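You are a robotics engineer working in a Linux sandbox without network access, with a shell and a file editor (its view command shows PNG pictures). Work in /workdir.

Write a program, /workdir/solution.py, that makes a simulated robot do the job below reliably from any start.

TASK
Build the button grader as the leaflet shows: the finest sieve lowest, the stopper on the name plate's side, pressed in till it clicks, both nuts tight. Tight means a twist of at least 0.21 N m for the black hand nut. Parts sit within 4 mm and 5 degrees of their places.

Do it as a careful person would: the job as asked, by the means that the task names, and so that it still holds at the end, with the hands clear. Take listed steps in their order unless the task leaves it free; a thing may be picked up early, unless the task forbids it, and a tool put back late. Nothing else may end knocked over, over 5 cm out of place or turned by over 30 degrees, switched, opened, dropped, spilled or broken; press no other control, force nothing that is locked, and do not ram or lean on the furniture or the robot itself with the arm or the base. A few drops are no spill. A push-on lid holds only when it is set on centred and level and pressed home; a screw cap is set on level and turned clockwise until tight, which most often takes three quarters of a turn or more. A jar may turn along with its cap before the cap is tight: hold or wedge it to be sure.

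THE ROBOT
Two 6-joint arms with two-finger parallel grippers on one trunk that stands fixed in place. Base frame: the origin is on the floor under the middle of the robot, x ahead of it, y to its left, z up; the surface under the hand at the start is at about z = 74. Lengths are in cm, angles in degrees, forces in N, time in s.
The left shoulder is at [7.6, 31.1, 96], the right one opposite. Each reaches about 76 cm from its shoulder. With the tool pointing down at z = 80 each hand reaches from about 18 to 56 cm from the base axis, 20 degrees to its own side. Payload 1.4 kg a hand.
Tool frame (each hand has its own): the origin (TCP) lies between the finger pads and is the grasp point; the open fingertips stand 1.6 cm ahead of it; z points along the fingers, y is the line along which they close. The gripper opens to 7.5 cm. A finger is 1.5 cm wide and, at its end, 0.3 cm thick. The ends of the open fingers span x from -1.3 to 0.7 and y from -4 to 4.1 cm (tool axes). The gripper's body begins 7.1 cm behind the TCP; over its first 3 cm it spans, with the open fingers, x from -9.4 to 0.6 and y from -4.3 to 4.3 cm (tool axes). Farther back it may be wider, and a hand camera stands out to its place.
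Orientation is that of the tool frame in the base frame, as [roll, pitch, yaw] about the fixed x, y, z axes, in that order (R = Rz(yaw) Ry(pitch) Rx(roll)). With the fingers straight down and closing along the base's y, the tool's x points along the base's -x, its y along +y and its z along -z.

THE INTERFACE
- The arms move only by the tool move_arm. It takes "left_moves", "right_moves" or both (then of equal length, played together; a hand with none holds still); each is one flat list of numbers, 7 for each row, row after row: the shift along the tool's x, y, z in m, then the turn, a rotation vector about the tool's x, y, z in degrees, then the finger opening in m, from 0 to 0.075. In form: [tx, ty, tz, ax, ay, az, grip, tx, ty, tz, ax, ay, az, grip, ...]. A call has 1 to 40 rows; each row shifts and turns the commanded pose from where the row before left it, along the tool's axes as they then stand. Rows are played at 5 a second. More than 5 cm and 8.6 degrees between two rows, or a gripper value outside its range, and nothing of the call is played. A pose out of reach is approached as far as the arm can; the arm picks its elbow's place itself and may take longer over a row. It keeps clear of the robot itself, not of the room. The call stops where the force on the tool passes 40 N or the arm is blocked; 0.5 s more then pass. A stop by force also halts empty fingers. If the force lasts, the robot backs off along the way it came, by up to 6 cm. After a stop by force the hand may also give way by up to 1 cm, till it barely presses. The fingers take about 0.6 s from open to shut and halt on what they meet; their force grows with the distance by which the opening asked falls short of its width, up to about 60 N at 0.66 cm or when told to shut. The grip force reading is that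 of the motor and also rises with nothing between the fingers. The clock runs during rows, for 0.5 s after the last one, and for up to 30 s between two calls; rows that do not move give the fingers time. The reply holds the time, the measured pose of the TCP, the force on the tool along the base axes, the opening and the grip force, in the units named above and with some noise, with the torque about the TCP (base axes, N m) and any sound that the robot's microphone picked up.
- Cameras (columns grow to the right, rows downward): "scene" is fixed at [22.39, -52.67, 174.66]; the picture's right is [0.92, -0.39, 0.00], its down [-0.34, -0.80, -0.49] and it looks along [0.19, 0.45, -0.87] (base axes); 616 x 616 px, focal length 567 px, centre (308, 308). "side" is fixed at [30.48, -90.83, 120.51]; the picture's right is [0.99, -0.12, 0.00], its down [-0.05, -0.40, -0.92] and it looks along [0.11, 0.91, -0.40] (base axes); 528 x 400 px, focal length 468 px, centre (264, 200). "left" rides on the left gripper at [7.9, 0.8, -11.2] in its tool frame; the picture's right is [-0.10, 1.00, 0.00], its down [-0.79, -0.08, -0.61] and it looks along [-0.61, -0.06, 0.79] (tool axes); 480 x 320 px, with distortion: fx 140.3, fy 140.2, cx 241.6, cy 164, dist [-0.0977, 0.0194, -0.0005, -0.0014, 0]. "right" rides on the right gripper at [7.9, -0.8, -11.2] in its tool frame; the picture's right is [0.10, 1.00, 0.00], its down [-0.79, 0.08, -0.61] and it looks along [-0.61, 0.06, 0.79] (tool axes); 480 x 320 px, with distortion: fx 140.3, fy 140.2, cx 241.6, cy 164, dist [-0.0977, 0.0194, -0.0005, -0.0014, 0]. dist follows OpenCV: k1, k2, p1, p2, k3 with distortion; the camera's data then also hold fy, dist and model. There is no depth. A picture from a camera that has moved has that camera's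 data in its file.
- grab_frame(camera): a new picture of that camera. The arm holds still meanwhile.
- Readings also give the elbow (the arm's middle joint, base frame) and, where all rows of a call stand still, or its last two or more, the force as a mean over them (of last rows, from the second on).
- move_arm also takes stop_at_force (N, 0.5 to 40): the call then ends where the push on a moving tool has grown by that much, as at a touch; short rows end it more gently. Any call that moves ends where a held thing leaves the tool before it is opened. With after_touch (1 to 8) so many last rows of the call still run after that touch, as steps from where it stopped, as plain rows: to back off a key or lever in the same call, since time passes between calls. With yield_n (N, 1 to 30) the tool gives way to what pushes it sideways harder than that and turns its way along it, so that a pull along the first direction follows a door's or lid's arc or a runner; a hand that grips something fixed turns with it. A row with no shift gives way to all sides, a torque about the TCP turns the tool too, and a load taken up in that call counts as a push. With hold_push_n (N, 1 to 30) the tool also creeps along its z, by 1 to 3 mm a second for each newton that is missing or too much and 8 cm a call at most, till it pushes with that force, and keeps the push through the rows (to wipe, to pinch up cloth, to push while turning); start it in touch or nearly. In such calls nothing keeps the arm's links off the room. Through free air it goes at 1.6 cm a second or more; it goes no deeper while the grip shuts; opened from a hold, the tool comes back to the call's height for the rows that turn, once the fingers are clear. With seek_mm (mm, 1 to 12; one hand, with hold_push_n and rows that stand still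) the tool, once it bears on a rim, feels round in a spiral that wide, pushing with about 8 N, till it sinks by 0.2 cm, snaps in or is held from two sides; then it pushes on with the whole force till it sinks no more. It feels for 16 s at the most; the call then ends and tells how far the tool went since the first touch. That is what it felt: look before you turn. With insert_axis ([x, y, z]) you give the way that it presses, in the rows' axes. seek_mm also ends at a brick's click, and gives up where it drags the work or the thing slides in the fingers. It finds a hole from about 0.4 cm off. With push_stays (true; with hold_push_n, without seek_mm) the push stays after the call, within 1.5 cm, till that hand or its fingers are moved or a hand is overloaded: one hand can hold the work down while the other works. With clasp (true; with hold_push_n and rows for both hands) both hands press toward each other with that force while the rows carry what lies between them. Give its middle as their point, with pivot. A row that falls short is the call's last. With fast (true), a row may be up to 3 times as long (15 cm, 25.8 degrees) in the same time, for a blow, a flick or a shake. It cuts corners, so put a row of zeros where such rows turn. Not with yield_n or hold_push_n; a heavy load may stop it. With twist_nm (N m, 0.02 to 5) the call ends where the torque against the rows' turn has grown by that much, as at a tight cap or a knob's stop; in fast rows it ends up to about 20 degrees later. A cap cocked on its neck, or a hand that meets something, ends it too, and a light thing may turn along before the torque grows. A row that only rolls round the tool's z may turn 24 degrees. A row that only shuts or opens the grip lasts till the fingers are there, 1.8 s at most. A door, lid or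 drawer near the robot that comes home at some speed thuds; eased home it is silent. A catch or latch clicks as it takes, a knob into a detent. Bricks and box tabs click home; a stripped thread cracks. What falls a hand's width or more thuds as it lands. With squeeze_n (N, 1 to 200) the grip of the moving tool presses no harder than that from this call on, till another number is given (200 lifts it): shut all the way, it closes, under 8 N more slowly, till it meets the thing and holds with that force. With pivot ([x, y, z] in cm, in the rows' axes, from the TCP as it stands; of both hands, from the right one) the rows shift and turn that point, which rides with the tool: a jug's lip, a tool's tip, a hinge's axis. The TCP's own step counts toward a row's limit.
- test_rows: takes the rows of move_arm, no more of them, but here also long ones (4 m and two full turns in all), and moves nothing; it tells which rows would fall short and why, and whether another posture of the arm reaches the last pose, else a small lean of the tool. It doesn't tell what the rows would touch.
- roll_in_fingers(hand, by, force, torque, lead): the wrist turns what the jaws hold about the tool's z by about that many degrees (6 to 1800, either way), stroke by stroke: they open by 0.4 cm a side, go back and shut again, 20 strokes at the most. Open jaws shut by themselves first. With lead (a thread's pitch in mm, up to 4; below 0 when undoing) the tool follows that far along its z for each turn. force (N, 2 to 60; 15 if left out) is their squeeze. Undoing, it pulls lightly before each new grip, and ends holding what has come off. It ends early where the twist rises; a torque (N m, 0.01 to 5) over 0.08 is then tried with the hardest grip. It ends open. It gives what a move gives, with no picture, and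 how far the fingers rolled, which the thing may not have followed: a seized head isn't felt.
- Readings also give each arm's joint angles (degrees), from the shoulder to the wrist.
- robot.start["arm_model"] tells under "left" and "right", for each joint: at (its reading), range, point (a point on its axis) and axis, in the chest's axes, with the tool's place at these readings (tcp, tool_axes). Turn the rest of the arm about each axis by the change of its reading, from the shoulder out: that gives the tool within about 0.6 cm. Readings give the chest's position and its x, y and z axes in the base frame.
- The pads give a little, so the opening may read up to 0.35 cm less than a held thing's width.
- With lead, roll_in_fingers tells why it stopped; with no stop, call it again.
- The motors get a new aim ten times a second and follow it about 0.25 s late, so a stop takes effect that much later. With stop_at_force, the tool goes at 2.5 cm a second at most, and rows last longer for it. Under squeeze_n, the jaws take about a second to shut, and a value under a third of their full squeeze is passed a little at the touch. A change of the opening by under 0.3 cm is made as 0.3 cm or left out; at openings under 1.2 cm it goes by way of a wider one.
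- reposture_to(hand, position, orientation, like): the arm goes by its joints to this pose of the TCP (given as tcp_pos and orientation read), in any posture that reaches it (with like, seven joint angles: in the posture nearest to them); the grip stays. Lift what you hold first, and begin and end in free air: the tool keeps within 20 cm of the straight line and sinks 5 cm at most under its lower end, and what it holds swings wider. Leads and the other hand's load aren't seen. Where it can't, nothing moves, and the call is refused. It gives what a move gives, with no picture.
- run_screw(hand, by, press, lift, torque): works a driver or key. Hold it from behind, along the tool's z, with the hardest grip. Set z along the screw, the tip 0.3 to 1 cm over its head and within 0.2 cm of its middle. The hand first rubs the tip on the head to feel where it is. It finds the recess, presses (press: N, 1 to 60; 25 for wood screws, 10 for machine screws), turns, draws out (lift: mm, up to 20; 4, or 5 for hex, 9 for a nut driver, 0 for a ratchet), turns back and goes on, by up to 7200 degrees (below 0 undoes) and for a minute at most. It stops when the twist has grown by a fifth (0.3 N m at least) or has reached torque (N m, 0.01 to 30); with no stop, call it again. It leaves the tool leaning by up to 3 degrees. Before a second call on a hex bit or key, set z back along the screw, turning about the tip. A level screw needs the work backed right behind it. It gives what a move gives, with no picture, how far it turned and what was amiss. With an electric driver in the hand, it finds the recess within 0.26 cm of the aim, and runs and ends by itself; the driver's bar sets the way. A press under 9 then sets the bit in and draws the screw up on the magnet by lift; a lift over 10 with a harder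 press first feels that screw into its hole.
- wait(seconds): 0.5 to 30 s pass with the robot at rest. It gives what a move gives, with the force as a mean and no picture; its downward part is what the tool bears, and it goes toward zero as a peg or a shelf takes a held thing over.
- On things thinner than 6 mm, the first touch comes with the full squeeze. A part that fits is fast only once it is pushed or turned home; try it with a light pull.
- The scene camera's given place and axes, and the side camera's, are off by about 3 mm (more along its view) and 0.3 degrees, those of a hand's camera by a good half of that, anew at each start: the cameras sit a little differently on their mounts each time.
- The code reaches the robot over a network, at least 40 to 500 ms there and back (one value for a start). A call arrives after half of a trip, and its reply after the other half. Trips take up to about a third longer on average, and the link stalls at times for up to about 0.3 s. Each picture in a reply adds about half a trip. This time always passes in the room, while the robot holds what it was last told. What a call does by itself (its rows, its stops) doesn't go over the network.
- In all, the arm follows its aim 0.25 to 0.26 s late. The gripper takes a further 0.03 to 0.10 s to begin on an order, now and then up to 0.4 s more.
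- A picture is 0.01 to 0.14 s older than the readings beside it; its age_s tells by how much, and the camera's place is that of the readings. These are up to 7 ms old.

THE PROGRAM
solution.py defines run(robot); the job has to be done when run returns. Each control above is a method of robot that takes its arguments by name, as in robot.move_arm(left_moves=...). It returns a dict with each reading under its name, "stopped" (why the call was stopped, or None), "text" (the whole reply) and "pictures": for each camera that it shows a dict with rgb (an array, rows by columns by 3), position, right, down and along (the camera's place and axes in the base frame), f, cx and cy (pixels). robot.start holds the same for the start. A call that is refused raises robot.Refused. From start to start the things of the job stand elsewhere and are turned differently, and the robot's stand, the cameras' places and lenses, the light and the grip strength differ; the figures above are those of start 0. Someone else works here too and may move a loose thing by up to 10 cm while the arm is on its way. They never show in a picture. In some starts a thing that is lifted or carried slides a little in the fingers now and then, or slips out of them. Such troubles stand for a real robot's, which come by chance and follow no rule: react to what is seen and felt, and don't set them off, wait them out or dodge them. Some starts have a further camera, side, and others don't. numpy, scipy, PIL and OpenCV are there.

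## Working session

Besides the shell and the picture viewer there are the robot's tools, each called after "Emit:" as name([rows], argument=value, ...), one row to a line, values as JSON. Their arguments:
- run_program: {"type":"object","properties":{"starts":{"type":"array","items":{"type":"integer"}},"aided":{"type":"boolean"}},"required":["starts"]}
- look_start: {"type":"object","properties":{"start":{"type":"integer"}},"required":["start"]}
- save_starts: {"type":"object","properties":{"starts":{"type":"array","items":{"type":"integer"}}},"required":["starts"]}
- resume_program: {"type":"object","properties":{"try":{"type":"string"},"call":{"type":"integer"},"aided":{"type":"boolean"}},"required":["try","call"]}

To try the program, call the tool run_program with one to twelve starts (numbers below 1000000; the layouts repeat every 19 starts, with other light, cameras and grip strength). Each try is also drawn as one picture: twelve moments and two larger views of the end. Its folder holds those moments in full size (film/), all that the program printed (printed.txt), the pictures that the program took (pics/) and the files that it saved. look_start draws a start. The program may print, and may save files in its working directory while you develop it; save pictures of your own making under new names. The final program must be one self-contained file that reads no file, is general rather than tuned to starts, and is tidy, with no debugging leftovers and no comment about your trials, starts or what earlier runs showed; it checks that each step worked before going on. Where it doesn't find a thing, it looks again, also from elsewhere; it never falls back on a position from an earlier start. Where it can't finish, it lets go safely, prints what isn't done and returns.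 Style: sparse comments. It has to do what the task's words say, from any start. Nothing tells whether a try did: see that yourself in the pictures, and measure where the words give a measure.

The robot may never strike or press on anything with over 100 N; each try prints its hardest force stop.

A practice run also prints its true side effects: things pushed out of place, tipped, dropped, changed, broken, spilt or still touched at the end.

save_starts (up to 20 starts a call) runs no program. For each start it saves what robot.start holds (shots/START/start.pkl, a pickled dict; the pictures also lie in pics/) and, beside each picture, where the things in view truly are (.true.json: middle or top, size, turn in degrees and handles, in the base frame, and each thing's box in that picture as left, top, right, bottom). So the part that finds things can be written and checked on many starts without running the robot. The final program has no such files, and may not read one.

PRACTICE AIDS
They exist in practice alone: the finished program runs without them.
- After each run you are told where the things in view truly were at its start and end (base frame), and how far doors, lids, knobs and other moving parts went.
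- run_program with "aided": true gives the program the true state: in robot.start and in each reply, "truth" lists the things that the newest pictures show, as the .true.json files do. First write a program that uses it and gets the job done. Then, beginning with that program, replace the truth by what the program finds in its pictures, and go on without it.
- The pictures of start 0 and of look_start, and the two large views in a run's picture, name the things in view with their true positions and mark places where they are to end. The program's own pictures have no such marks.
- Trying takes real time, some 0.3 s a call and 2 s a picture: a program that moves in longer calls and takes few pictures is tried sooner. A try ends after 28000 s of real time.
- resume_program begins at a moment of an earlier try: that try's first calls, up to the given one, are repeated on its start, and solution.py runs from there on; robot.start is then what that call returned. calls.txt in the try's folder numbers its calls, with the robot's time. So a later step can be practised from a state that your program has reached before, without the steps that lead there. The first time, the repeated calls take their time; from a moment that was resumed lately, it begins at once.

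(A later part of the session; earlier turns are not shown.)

View /workdir/my/m_scene.png

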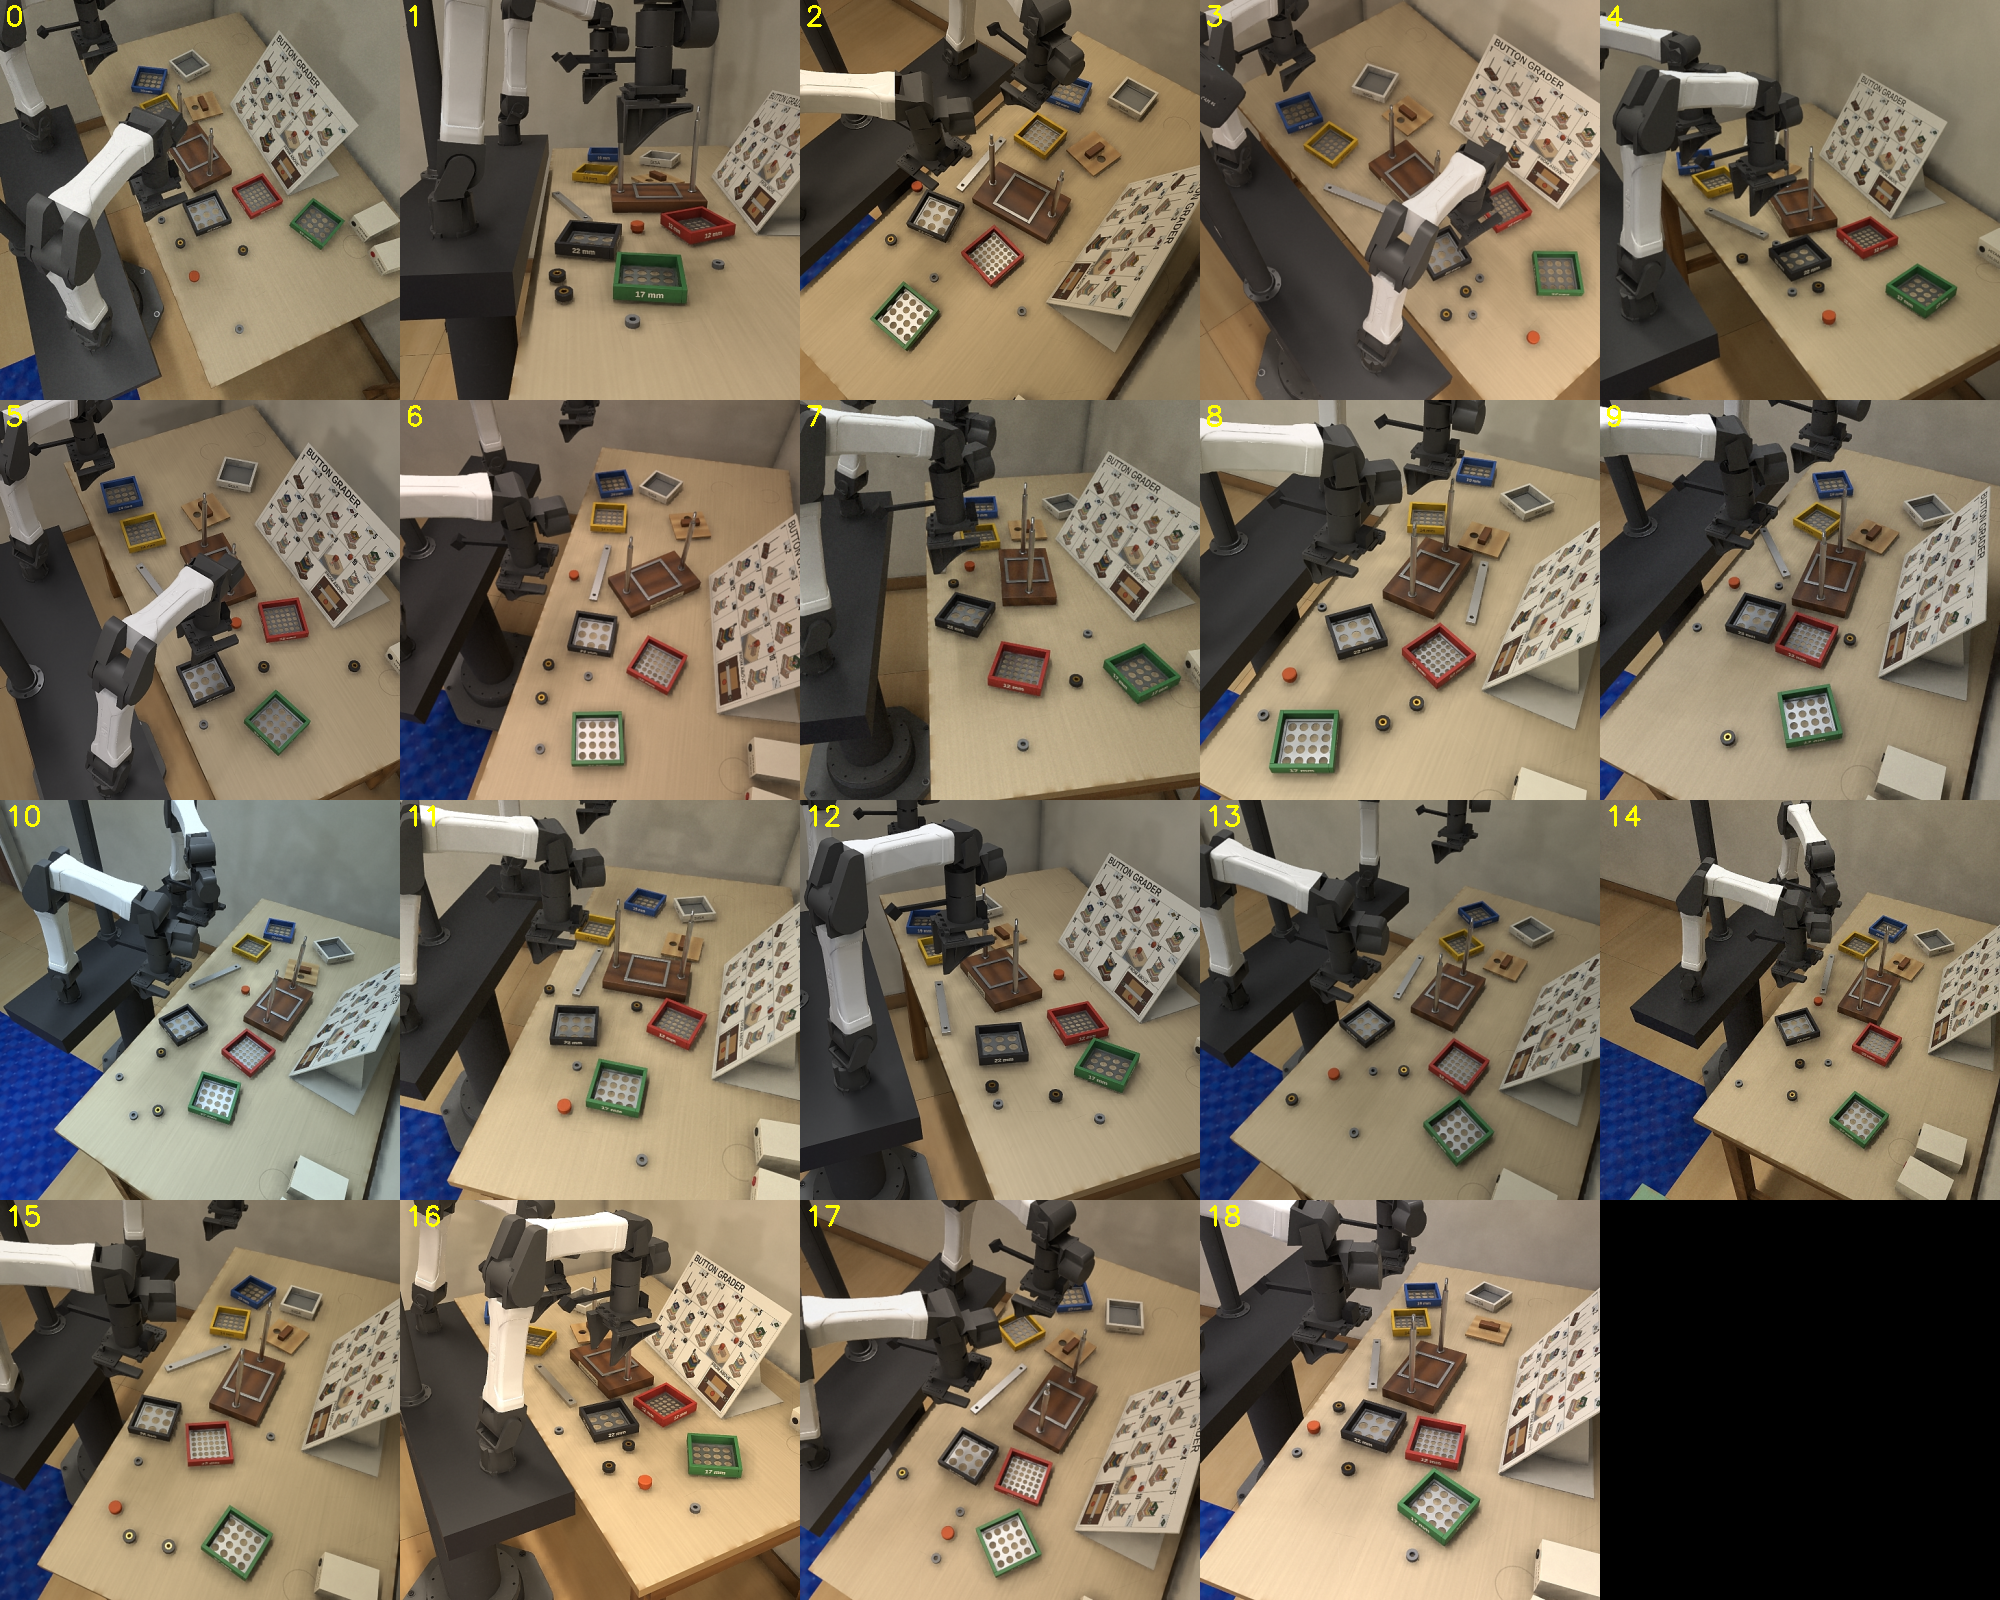

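```bash
cd /workdir; cat > my/tab.py <<'E'
import json,glob
for i in range(19):
    T={}
    for f in glob.glob(f'shots/{i}/pics/*.true.json'):
        for t in json.load(open(f))['things']:
            T[(t['name'],tuple(t['centre']))]=t
    print(i,' | '.join(f"{n.split()[0] if 'sieve' in n else n.split()[-1]} {c[0]:.0f},{c[1]:.0f},{t['yaw']:.0f}" for (n,c),t in sorted(T.items())))
    keys=set(k for t in T.values() for k in t)
print(keys)
E
python3 my/tab.py
python3 - <<'E'
import cv2,numpy as np
for i,(x0,y0,x1,y1) in {3:(380,40,616,330),16:(390,70,616,340)}.items():
    im=cv2.imread(f'/workdir/shots/{i}/pics/000_scene.png')
    cv2.imwrite(f'/workdir/my/leaf{i}.png',cv2.resize(im[y0:y1,x0:x1],None,fx=4.5,fy=4.5,interpolation=cv2.INTER_CUBIC))
E
```

```text
0 nut 33,-12,-123 | nut 49,-21,-140 | black 44,-6,-91 | blue 47,54,-122 | bar 30,26,91 | base 49,15,-84 | green 73,-22,113 | stopper 33,-23,-157 | red 61,-7,95 | buffer 31,-3,49 | buffer 38,-40,-65 | pan 64,55,103 | lid 61,34,-94 | yellow 46,38,-83
1 nut 21,-26,179 | nut 22,-32,153 | black 27,-14,165 | blue 36,56,83 | bar 23,7,112 | base 45,9,177 | green 36,-29,170 | stopper 38,-8,22 | red 50,-8,109 | buffer 32,-39,179 | buffer 50,-24,158 | pan 55,48,-120 | lid 49,26,-66 | yellow 31,32,70
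2 nut 21,15,-172 | nut 24,-18,116 | black 28,-5,-74 | blue 31,53,104 | bar 27,16,-86 | base 43,13,-172 | green 41,-29,-178 | stopper 18,-2,82 | red 47,-4,-98 | buffer 40,-18,-171 | buffer 62,-10,-121 | pan 48,64,-179 | lid 50,39,78 | yellow 34,34,0
3 nut 27,-30,-136 | nut 35,-28,30 | black 37,-16,-11 | blue 34,47,167 | bar 30,11,-63 | base 46,6,-90 | green 57,-39,-39 | stopper 40,-47,-104 | red 59,-16,171 | buffer 33,-34,17 | buffer 41,-27,-148 | pan 60,42,-62 | lid 60,26,-84 | yellow 35,31,-76
4 nut 35,-13,-110 | nut 46,-32,-115 | black 47,-21,-90 | blue 43,38,-107 | bar 40,2,-67 | base 58,-1,-100 | green 65,-45,11 | stopper 42,-42,-173 | red 66,-23,92 | buffer 40,-30,104 | buffer 45,-12,99 | pan 68,40,-123 | lid 64,21,-155 | yellow 44,23,-88
5 nut 52,-16,-37 | nut 73,-25,9 | black 36,-13,-1 | blue 38,56,172 | bar 36,18,-81 | base 53,17,-91 | green 47,-30,-161 | stopper 51,-1,-151 | red 63,-6,-106 | buffer 31,-23,-87 | buffer 38,-1,-131 | pan 76,49,-130 | lid 60,39,-85 | yellow 39,39,-96
6 nut 38,-22,4 | nut 39,-30,-170 | black 47,-11,-88 | blue 40,51,-67 | bar 44,11,-90 | base 60,10,39 | green 54,-37,13 | stopper 37,8,-19 | red 65,-16,-109 | buffer 42,-42,48 | buffer 48,-22,13 | pan 57,53,156 | lid 69,36,-161 | yellow 42,34,-82
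7 nut 33,6,8 | nut 57,-32,16 | black 36,-8,-30 | blue 45,48,-3 | bar 32,23,-97 | base 53,6,-95 | green 72,-32,110 | stopper 38,13,-122 | red 46,-27,-113 | buffer 43,-46,180 | buffer 64,-18,89 | pan 74,45,-162 | lid 59,32,-92 | yellow 43,28,-88
8 nut 46,-21,-126 | nut 50,-15,136 | black 31,-4,-45 | blue 35,70,-81 | bar 52,20,99 | base 39,20,-95 | green 34,-31,25 | leaflet 72,15,-92 | stopper 23,-20,-101 | red 50,-2,-116 | buffer 19,-0,-107 | buffer 24,-30,131 | pan 54,61,-126 | lid 47,40,-92 | yellow 30,41,-70
9 nut 43,-36,149 | nut 56,-3,-99 | black 33,-7,-85 | blue 28,54,-54 | bar 25,17,136 | base 44,14,-83 | green 56,-25,-144 | stopper 22,1,156 | red 47,-7,-89 | buffer 21,-15,-85 | buffer 33,6,12 | pan 61,54,-43 | lid 49,36,-100 | yellow 32,35,-105
10 nut 36,-27,-95 | nut 46,-42,-90 | black 37,-15,-114 | blue 44,48,-77 | bar 34,11,-118 | base 60,8,-95 | green 58,-32,-78 | stopper 47,10,-133 | red 59,-14,165 | buffer 31,-40,-143 | buffer 42,-47,77 | pan 67,46,137 | lid 60,29,12 | yellow 39,32,84
11 nut 28,-2,113 | nut 53,-2,53 | black 39,-13,11 | blue 47,48,-103 | bar 37,9,85 | base 54,10,179 | green 53,-28,-90 | stopper 43,-35,-125 | red 64,-6,73 | buffer 43,-24,-83 | buffer 61,-42,83 | pan 64,48,-68 | lid 62,27,-94 | yellow 34,28,-95
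12 nut 34,-31,110 | nut 46,-38,54 | black 40,-19,-102 | blue 37,43,70 | bar 31,0,-99 | base 49,6,-83 | green 61,-34,-139 | stopper 65,3,-9 | red 61,-18,0 | buffer 34,-36,-12 | buffer 52,-46,-98 | pan 56,46,11 | lid 57,28,-78 | yellow 37,26,-90
13 nut 32,-41,-7 | nut 52,-19,-16 | black 35,-12,-103 | blue 40,55,-123 | bar 35,12,98 | base 50,11,-91 | green 70,-27,-112 | stopper 37,-30,-23 | red 63,-11,171 | buffer 45,-23,-23 | buffer 50,-39,-145 | pan 61,56,-24 | lid 60,34,-92 | yellow 43,35,-118
14 nut 44,-31,62 | nut 47,-42,-134 | black 36,-19,-41 | blue 45,45,-10 | bar 34,10,-74 | base 52,6,-91 | green 67,-40,-103 | stopper 37,-5,-168 | red 62,-14,83 | buffer 31,-45,53 | buffer 51,-26,136 | pan 63,45,-40 | lid 57,26,-99 | yellow 38,29,80
15 nut 42,-42,101 | nut 51,-41,18 | black 34,-12,-82 | blue 42,49,72 | bar 36,14,-131 | base 53,8,-94 | green 65,-34,77 | stopper 36,-38,-153 | red 50,-14,-64 | buffer 35,-25,-20 | buffer 64,-5,171 | pan 58,50,86 | lid 58,32,-106 | yellow 40,31,9
16 nut 30,-30,27 | nut 38,-26,-111 | black 37,-16,-96 | blue 32,50,-20 | bar 32,5,94 | base 49,5,-88 | green 53,-38,-32 | stopper 35,-38,153 | red 53,-17,-169 | buffer 25,-13,52 | buffer 41,-49,-178 | pan 60,46,23 | lid 53,26,-101 | yellow 34,28,-137
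17 nut 20,10,1 | nut 22,-21,147 | black 34,-9,-91 | blue 34,56,35 | bar 30,13,-104 | base 48,15,87 | green 53,-23,-127 | stopper 40,-28,136 | red 49,-7,7 | buffer 39,-22,76 | buffer 40,-34,32 | pan 52,56,-69 | lid 42,36,-103 | yellow 26,35,62
18 nut 33,-14,-165 | nut 43,-31,123 | black 43,-18,-93 | blue 36,43,-157 | bar 34,5,-71 | base 49,4,-97 | green 63,-33,-111 | stopper 30,-23,78 | red 58,-18,-85 | buffer 30,-30,154 | buffer 61,-44,168 | pan 57,50,-112 | lid 61,32,175 | yellow 37,26,23
{'box', 'yaw', 'tilt', 'size', 'name', 'foot_top_z', 'centre'}
```

View /workdir/my/leaf3.png

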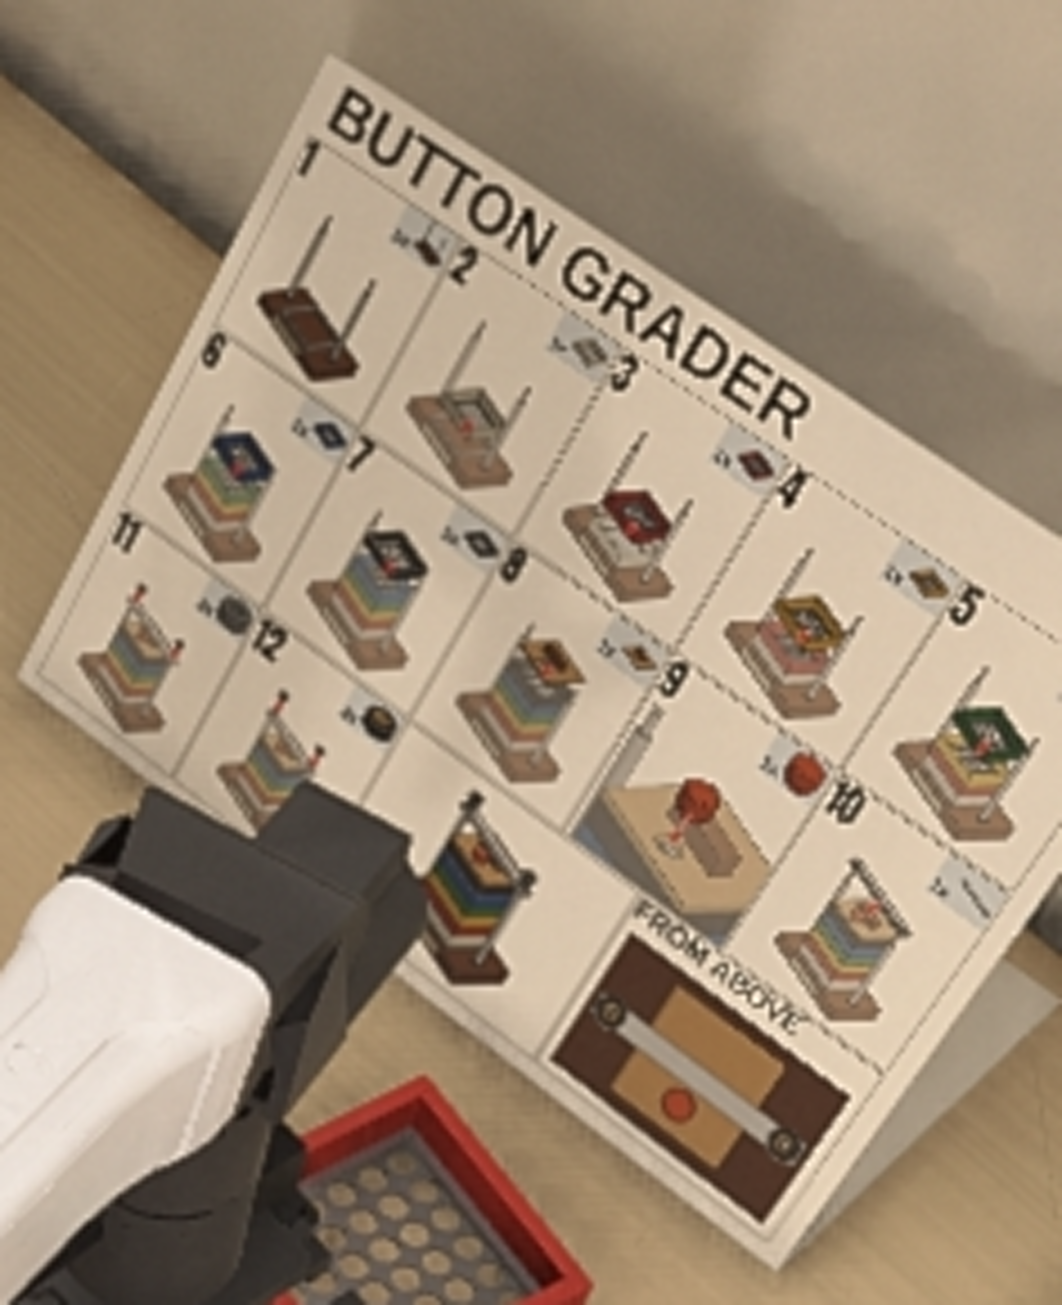

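```bash
cd /workdir; cat > my/kin0.py <<'E'
import pickle,numpy as np
from scipy.spatial.transform import Rotation as Rot
np.set_printoptions(precision=3,suppress=True)
def fk(m,q):
    T=np.eye(4);out=[]
    for a,p,d in zip(m['axis'],m['point'],np.array(q)-m['at']):
        a=np.array(a);p=np.array(p)
        out.append((T[:3,:3]@p+T[:3,3],T[:3,:3]@a))
        if np.linalg.norm(a)<.5: continue
        R=Rot.from_rotvec(a/np.linalg.norm(a)*np.radians(d)).as_matrix()
        M=np.eye(4);M[:3,:3]=R;M[:3,3]=p-R@p
        T=T@M
    return out,T[:3,:3]@m['tcp']+T[:3,3],T[:3,:3]@np.array(m['tool_axes']).T
for i in (0,5):
  s=pickle.load(open(f'shots/{i}/start.pkl','rb'))
  for h in ('left','right'):
    o,p,R=fk(s['arm_model'][h],[0,0,0,90,0,90,0])
    print(h)
    for a in o: print(a)
    print(p);print(R)
E
python3 my/kin0.py
python3 - <<'E'
import cv2,numpy as np
a=cv2.imread('/workdir/shots/1/pics/000_scene.png')[140:520,200:540]
cv2.imwrite('/workdir/my/a.png',cv2.resize(a,None,fx=3.5,fy=3.5,interpolation=cv2.INTER_CUBIC))
E
```

```text
left
(array([ 6.  , 30.  , -4.09]), array([ 0.,  0., -1.]))
(array([ 8.   , 29.994,  0.   ]), array([-0.,  1.,  0.]))
(array([ 8.   , 29.994,  0.   ]), array([0., 0., 0.]))
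(array([ 8.003, 29.991, 26.402]), array([-0.,  1.,  0.]))
(array([32.503, 29.992, 32.397]), array([-0.,  1., -0.]))
(array([39.902, 30.004, 36.348]), array([0., 0., 1.]))
(array([43.433, 30.001, 32.392]), array([-1., -0.,  0.]))
[56.534 30.005 27.991]
[[-0. -0.  1.]
 [ 0.  1.  0.]
 [-1.  0. -0.]]
right
(array([  6.  , -30.  ,  -4.09]), array([0., 0., 1.]))
(array([  8.   , -29.997,  -0.   ]), array([0., 1., 0.]))
(array([  8.   , -29.997,  -0.   ]), array([0., 0., 0.]))
(array([  7.998, -29.998,  26.403]), array([ 0.,  1., -0.]))
(array([ 32.498, -29.998,  32.394]), array([ 0.,  1., -0.]))
(array([ 39.895, -30.006,  36.346]), array([-0.,  0., -1.]))
(array([ 43.429, -30.005,  32.397]), array([ 1.,  0., -0.]))
[ 56.524 -30.006  27.992]
[[-0. -0.  1.]
 [-0.  1.  0.]
 [-1. -0. -0.]]
left
(array([ 6.  , 30.  , -4.09]), array([ 0.,  0., -1.]))
(array([ 8.003, 29.999,  0.   ]), array([0., 1., 0.]))
(array([ 8.003, 29.999,  0.   ]), array([0., 0., 0.]))
(array([ 7.997, 30.   , 26.4  ]), array([0., 1., 0.]))
(array([32.499, 30.002, 32.395]), array([ 0.,  1., -0.]))
(array([39.898, 30.004, 36.345]), array([ 0., -0.,  1.]))
(array([43.429, 29.994, 32.395]), array([-1.,  0.,  0.]))
[56.526 30.002 27.992]
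[[-0.  0.  1.]
 [-0.  1. -0.]
 [-1. -0. -0.]]
right
(array([  6.  , -30.  ,  -4.09]), array([0., 0., 1.]))
(array([  8.005, -29.998,   0.   ]), array([-0.,  1.,  0.]))
(array([  8.005, -29.998,   0.   ]), array([0., 0., 0.]))
(array([  7.998, -30.   ,  26.398]), array([-0.,  1.,  0.]))
(array([ 32.497, -29.997,  32.394]), array([-0.,  1.,  0.]))
(array([ 39.896, -30.   ,  36.344]), array([-0.,  0., -1.]))
(array([ 43.428, -30.   ,  32.392]), array([ 1.,  0., -0.]))
[ 56.522 -29.998  27.991]
[[-0. -0.  1.]
 [ 0.  1.  0.]
 [-1.  0. -0.]]
```

View /workdir/my/a.png

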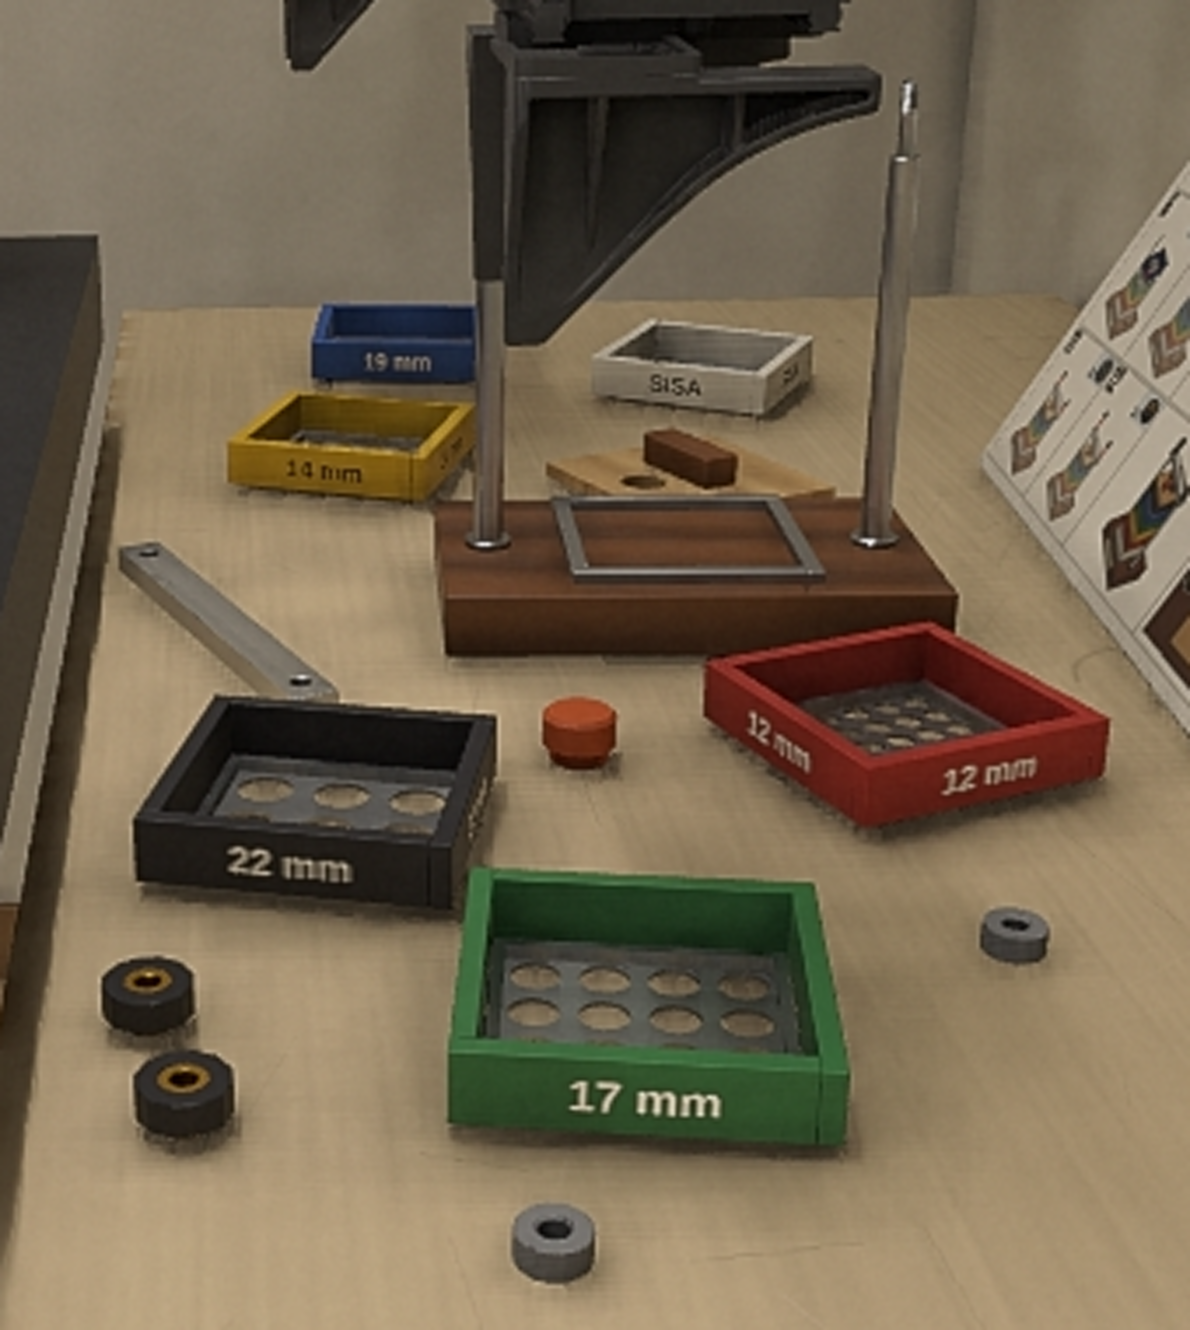

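```bash
cd /workdir; cat > my/lib0.py <<'E'
import pickle, time
import numpy as np, cv2
from scipy.spatial.transform import Rotation as Rot
np.set_printoptions(precision=2,suppress=True,linewidth=160)
def Rx(a): return Rot.from_euler('x',a,degrees=True).as_matrix()
def Ry(a): return Rot.from_euler('y',a,degrees=True).as_matrix()
def Rz(a): return Rot.from_euler('z',a,degrees=True).as_matrix()
DOWN=np.diag([-1.,1,-1])
R0=np.array([[0,0,1.],[0,1,0],[-1,0,0]])
def ori(yaw,tilt=0,side=0): return Rz(yaw)@Ry(-tilt)@Rx(side)@DOWN
def rv(R): return Rot.from_matrix(R).as_rotvec(degrees=True)
def ik(hand,p,R):
    s=1 if hand=='right' else -1
    W=np.asarray(p)-R@[4.4,0,16.63]-[6,-30*s,96]
    a=np.degrees(np.arctan2(W[1],W[0]))
    M=Rz(-a)@R@R0.T
    b=np.degrees(np.arcsin(M[1,0]));pt=np.arctan2(-M[2,0],M[0,0]);c=np.degrees(np.arctan2(-M[1,2],M[1,1]))
    r=np.hypot(W[0],W[1])-2-7.4*np.cos(pt);h=W[2]+7.4*np.sin(pt)
    d=np.hypot(r,h);L1,L2=26.4,25.224
    ce=(d*d-L1*L1-L2*L2)/(2*L1*L2)
    if abs(ce)>1: return None
    e=np.arccos(ce)
    q2=np.degrees(np.arctan2(r,h)-np.arctan2(L2*np.sin(e),L1+L2*np.cos(e)))
    q4=np.degrees(e)+13.76
    return np.array([s*a,q2,0,q4,np.degrees(pt)+90-q2-q4,90-s*b,s*c])
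def ok(q): return q is not None and abs(q[4])<87 and abs(q[6])<116 and 3<q[5]<177 and q[3]<174
class Bot:
    def __init__(s,robot):
        s.r=robot;s.last=robot.start;s.log=[];s.cmd={};s.grip={}
        for h in('left','right'):
            s.cmd[h]=s.pose(h);s.grip[h]=min(7.5,s.last[h+'_gripper_width'])
    def pose(s,h):
        return np.array(s.last[h+'_tcp_pos']),Rot.from_euler('xyz',s.last[h+'_orientation'],degrees=True).as_matrix()
    def rep(s,h,tag=''):
        p,R=s.pose(h);cp,cR=s.cmd[h];L=s.last
        print(tag,h,'t',L['clock'],'p',p,'dp',p-cp,'dR',rv(R@cR.T),'F',L[h+'_contact_force'],'T',L[h+'_torque'],'w',L[h+'_gripper_width'],L[h+'_grasp_force'],'q',L[h+'_joint angles'],L['stopped'] or '',list(L.get('pictures',{})))
    def go(s,h,p=None,R=None,grip=None,step=3.,ang=7.,n=None,hold=0,tag='',**kw):
        cp,cR=s.cmd[h]
        p=cp if p is None else np.array(p,float);R=cR if R is None else R
        if grip is not None: s.grip[h]=grip
        w=rv(cR.T@R)
        n=n or max(1,int(np.ceil(max(np.linalg.norm(p-cp)/step,np.linalg.norm(w)/ang))))
        rows=[];Rk=cR
        for i in range(n):
            rows+=list(Rk.T@(p-cp)/n/100)+list(w/n)+[s.grip[h]/100]
            Rk=Rk@Rot.from_rotvec(w/n,degrees=True).as_matrix()
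        rows+=([0]*6+[s.grip[h]/100])*hold
        s.last=s.r.move_arm(**{h+'_moves':[float(x) for x in rows]},**kw)
        s.cmd[h]=(p,R);s.rep(h,tag)
        s.log.append(('move',h,(p,R),s.last,tag))
        return s.last
    def shot(s,cam,tag=''):
        r=s.r.grab_frame(camera=cam)
        s.log.append(('shot',cam,r,dict(s.last,pictures=None),tag))
        return r
    def save(s): pickle.dump(s.log,open('log.pkl','wb'))
E
cat > my/e1.py <<'E'
def run(robot):
    b=Bot(robot)
    for h in('left','right'): print(ik(h,*b.pose(h)),robot.start[h+'_joint angles'])
    for i in range(3): r=b.go('right',tag='zero')
    print(r['text']); print(list(r))
    r=b.shot('right'); print(r['text']); print(list(r))
    b.go('right',[30,-20,92],ori(0));b.go('right');b.shot('right')
    b.go('right',[38,-10,85],ori(0));b.go('right');b.shot('right');b.shot('scene');b.shot('side')
    b.go('right',[33,-14,80],ori(0));b.shot('right')
    for i in range(6): b.go('right',b.cmd['right'][0]+[0.1,0,0],tag='1mm x')
    for i in range(6): b.go('right',b.cmd['right'][0]+[-0.1,0,0],tag='-1mm x')
    for i in range(6): b.go('right',b.cmd['right'][0]+[0,0.1,0],tag='1mm y')
    for i in range(6): b.go('right',b.cmd['right'][0]+[0,0,0.1],tag='1mm z')
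    b.go('right',[33,-14,90],ori(0))
    b.go('right',[40,2,88],ori(40,30));b.shot('right');b.shot('side')
    b.go('right',[40,-15,90],ori(0,20));b.shot('right')
    b.go('right',[55,-15,90],ori(0,30));b.shot('right');b.shot('side')
    b.go('right',[30,-35,95],ori(0,0));b.shot('scene')
    b.go('left',[40,40,88],ori(0));b.shot('left')
    b.go('left',[55,37,88],ori(0,25));b.shot('left');b.shot('scene')
    b.go('left',[36,30,95],ori(0,20))
    b.go('left',[34,16,86],ori(0,20));b.shot('left')
    b.go('left',[38,16,100],ori(0,40));b.shot('left');b.shot('side')
    b.go('left',[32,25,82],ori(-60,0));b.shot('left')
    b.save()
E
cat my/lib0.py my/e1.py > solution.py
```

```text
(no output)
```

Emit:
run_program(starts=[0], aided=true)

```text
start 0: the program ran to its end; ended at 70 s after 62 calls; force stops 0; side effects: none; picture: runs/003_start0/film.png
truly, at the start (base frame, cm): grader base middle [49.3, 14.6, 86.4], turned -84.0 degrees; white catch pan middle [64.0, 55.2, 75.5], turned 103.0 degrees; red sieve middle [60.8, -7.1, 75.5], turned 95.0 degrees; yellow sieve middle [45.7, 37.6, 75.5], turned -83.0 degrees; green sieve middle [72.7, -22.5, 75.5], turned 113.0 degrees; blue sieve middle [47.2, 53.6, 75.5], turned -122.0 degrees; black sieve middle [44.1, -6.2, 75.5], turned -91.0 degrees; wooden lid middle [60.6, 34.4, 75.5], turned -94.0 degrees; cross bar middle [29.7, 25.6, 74.6], turned 91.0 degrees; rubber buffer middle [38.4, -40.3, 74.5], turned -65.0 degrees; rubber buffer middle [30.8, -2.6, 74.5], turned 49.0 degrees; orange stopper middle [33.0, -22.9, 75.1], turned -157.0 degrees; black hand nut middle [33.2, -12.1, 74.8], turned -123.0 degrees; black hand nut middle [48.9, -21.3, 74.8], turned -140.0 degrees
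truly, at the end (base frame, cm): grader base middle [49.3, 14.6, 86.4], turned -84.0 degrees; white catch pan middle [64.0, 55.2, 75.5], turned 103.0 degrees; red sieve middle [60.8, -7.1, 75.5], turned 95.0 degrees; yellow sieve middle [45.7, 37.6, 75.5], turned -83.0 degrees; green sieve middle [72.7, -22.5, 75.5], turned 113.0 degrees; blue sieve middle [47.2, 53.6, 75.5], turned -122.0 degrees; black sieve middle [44.1, -6.2, 75.5], turned -91.0 degrees; wooden lid middle [60.6, 34.4, 75.5], turned -94.0 degrees; cross bar middle [29.7, 25.6, 74.6], turned 91.0 degrees; rubber buffer middle [38.4, -40.3, 74.5], turned -65.0 degrees; rubber buffer middle [30.8, -2.6, 74.5], turned 49.0 degrees; orange stopper middle [33.0, -22.9, 75.1], turned -157.0 degrees; black hand nut middle [33.2, -12.1, 74.8], turned -123.0 degrees; black hand nut middle [48.9, -21.3, 74.8], turned -140.0 degrees
-0.45] dR [-0.1  0.8  0.2] F [0.1, -1.0, -0.9] T [0.06, -0.01, 0.03] w 7.5 0.0 q [27.6, 30.0, 0.0, 110.1, 40.6, 89.7, 27.4]  []
1mm z right t 37.8 p [ 32.74 -13.63  79.96] dp [-0.26 -0.23 -0.54] dR [-0.1  0.9  0.2] F [0.2, -0.4, -1.6] T [0.06, 0.01, 0.03] w 7.5 0.0 q [27.6, 30.0, 0.0, 110.1, 40.7, 89.7, 27.4]  []
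1mm z right t 39.0 p [ 32.68 -13.66  80.  ] dp [-0.32 -0.26 -0.6 ] dR [-0.1  1.   0.2] F [-0.3, -0.5, -3.1] T [0.01, -0.03, 0.04] w 7.5 0.0 q [27.6, 29.9, 0.0, 110.1, 40.9, 89.7, 27.4]  []
 right t 40.7 p [ 32.74 -13.9   89.26] dp [-0.26  0.1  -0.74] dR [-0.2  1.   0. ] F [-0.5, -0.1, -1.1] T [0.02, -0.02, -0.02] w 7.5 0.0 q [27.2, 20.8, 0.0, 100.2, 60.0, 89.7, 27.2]  []
 right t 43.2 p [39.78  1.52 88.17] dp [-0.22 -0.48  0.17] dR [-0.12  0.29 -0.65] F [-1.0, -2.2, -0.6] T [-0.05, 0.09, -0.04] w 7.5 0.1 q [43.4, 27.7, 0.0, 94.9, 27.8, 91.9, 3.6]  []
 right t 46.2 p [ 40.23 -14.61  89.76] dp [ 0.23  0.39 -0.24] dR [0.38 0.1  0.94] F [5.2, 3.2, 0.4] T [0.05, -0.03, 0.03] w 7.5 0.0 q [25.0, 16.8, 0.0, 104.0, 40.8, 97.7, 22.9]  []
 right t 48.6 p [ 54.74 -14.67  90.21] dp [-0.26  0.33  0.21] dR [ 0.52 -0.1   0.1 ] F [-9.4, -2.3, -0.9] T [0.04, -0.01, -0.02] w 7.5 0.1 q [18.9, 37.8, 0.0, 74.0, 39.3, 98.9, 16.7]  []
 right t 52.7 p [ 30.32 -34.8   94.89] dp [ 0.32  0.2  -0.11] dR [-0.2  0.  -0.2] F [4.4, 0.1, 0.9] T [0.02, -0.04, -0.06] w 7.5 0.0 q [-9.4, 4.6, 0.0, 106.9, 68.5, 90.2, -9.2]  []
 left t 55.5 p [39.54 40.08 88.26] dp [-0.46  0.08  0.26] dR [ 0.1  0.2 -0. ] F [-6.1, -1.2, -0.5] T [0.01, 0.0, -0.07] w 7.5 0.0 q [-14.8, 29.5, 0.0, 89.7, 61.0, 90.1, -14.8]  []
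 left t 58.0 p [54.4  37.17 88.38] dp [-0.6   0.17  0.38] dR [0.54 0.1  0.15] F [-0.8, 1.0, 0.2] T [0.05, 0.12, -0.03] w 7.5 0.0 q [-8.8, 37.6, 0.0, 77.3, 40.4, 86.8, -8.1]  []
 left t 61.5 p [36.43 30.02 95.12] dp [0.43 0.02 0.12] dR [-0.47 -0.4  -0.07] F [3.9, 0.8, 1.9] T [-0.04, -0.03, -0.08] w 7.5 0.2 q [-0.3, -1.8, 0.0, 112.9, 48.6, 89.4, -0.2]  []
 left t 63.5 p [34.16 16.01 86.57] dp [0.16 0.01 0.57] dR [-0.56 -0.5  -0.21] F [0.4, 1.0, 2.7] T [-0.01, 0.06, -0.08] w 7.5 0.1 q [27.6, 6.6, 0.0, 124.4, 30.4, 98.8, 26.0]  []
 left t 65.8 p [37.82 15.96 99.26] dp [-0.18 -0.04 -0.74] dR [-0.47  0.9   0.22] F [0.6, 0.3, -2.0] T [-0.05, -0.07, 0.03] w 7.5 0.1 q [29.4, -6.7, 0.0, 113.2, 38.1, 107.9, 24.1]  []
 left t 69.9 p [32.41 24.74 82.41] dp [ 0.41 -0.26  0.41] dR [-0.82 -1.17  0.31] F [1.1, -0.6, 2.3] T [-0.04, -0.02, 0.07] w 7.5 0.1 q [17.4, 15.7, 0.0, 124.4, 38.6, 89.6, -42.3]  []
```

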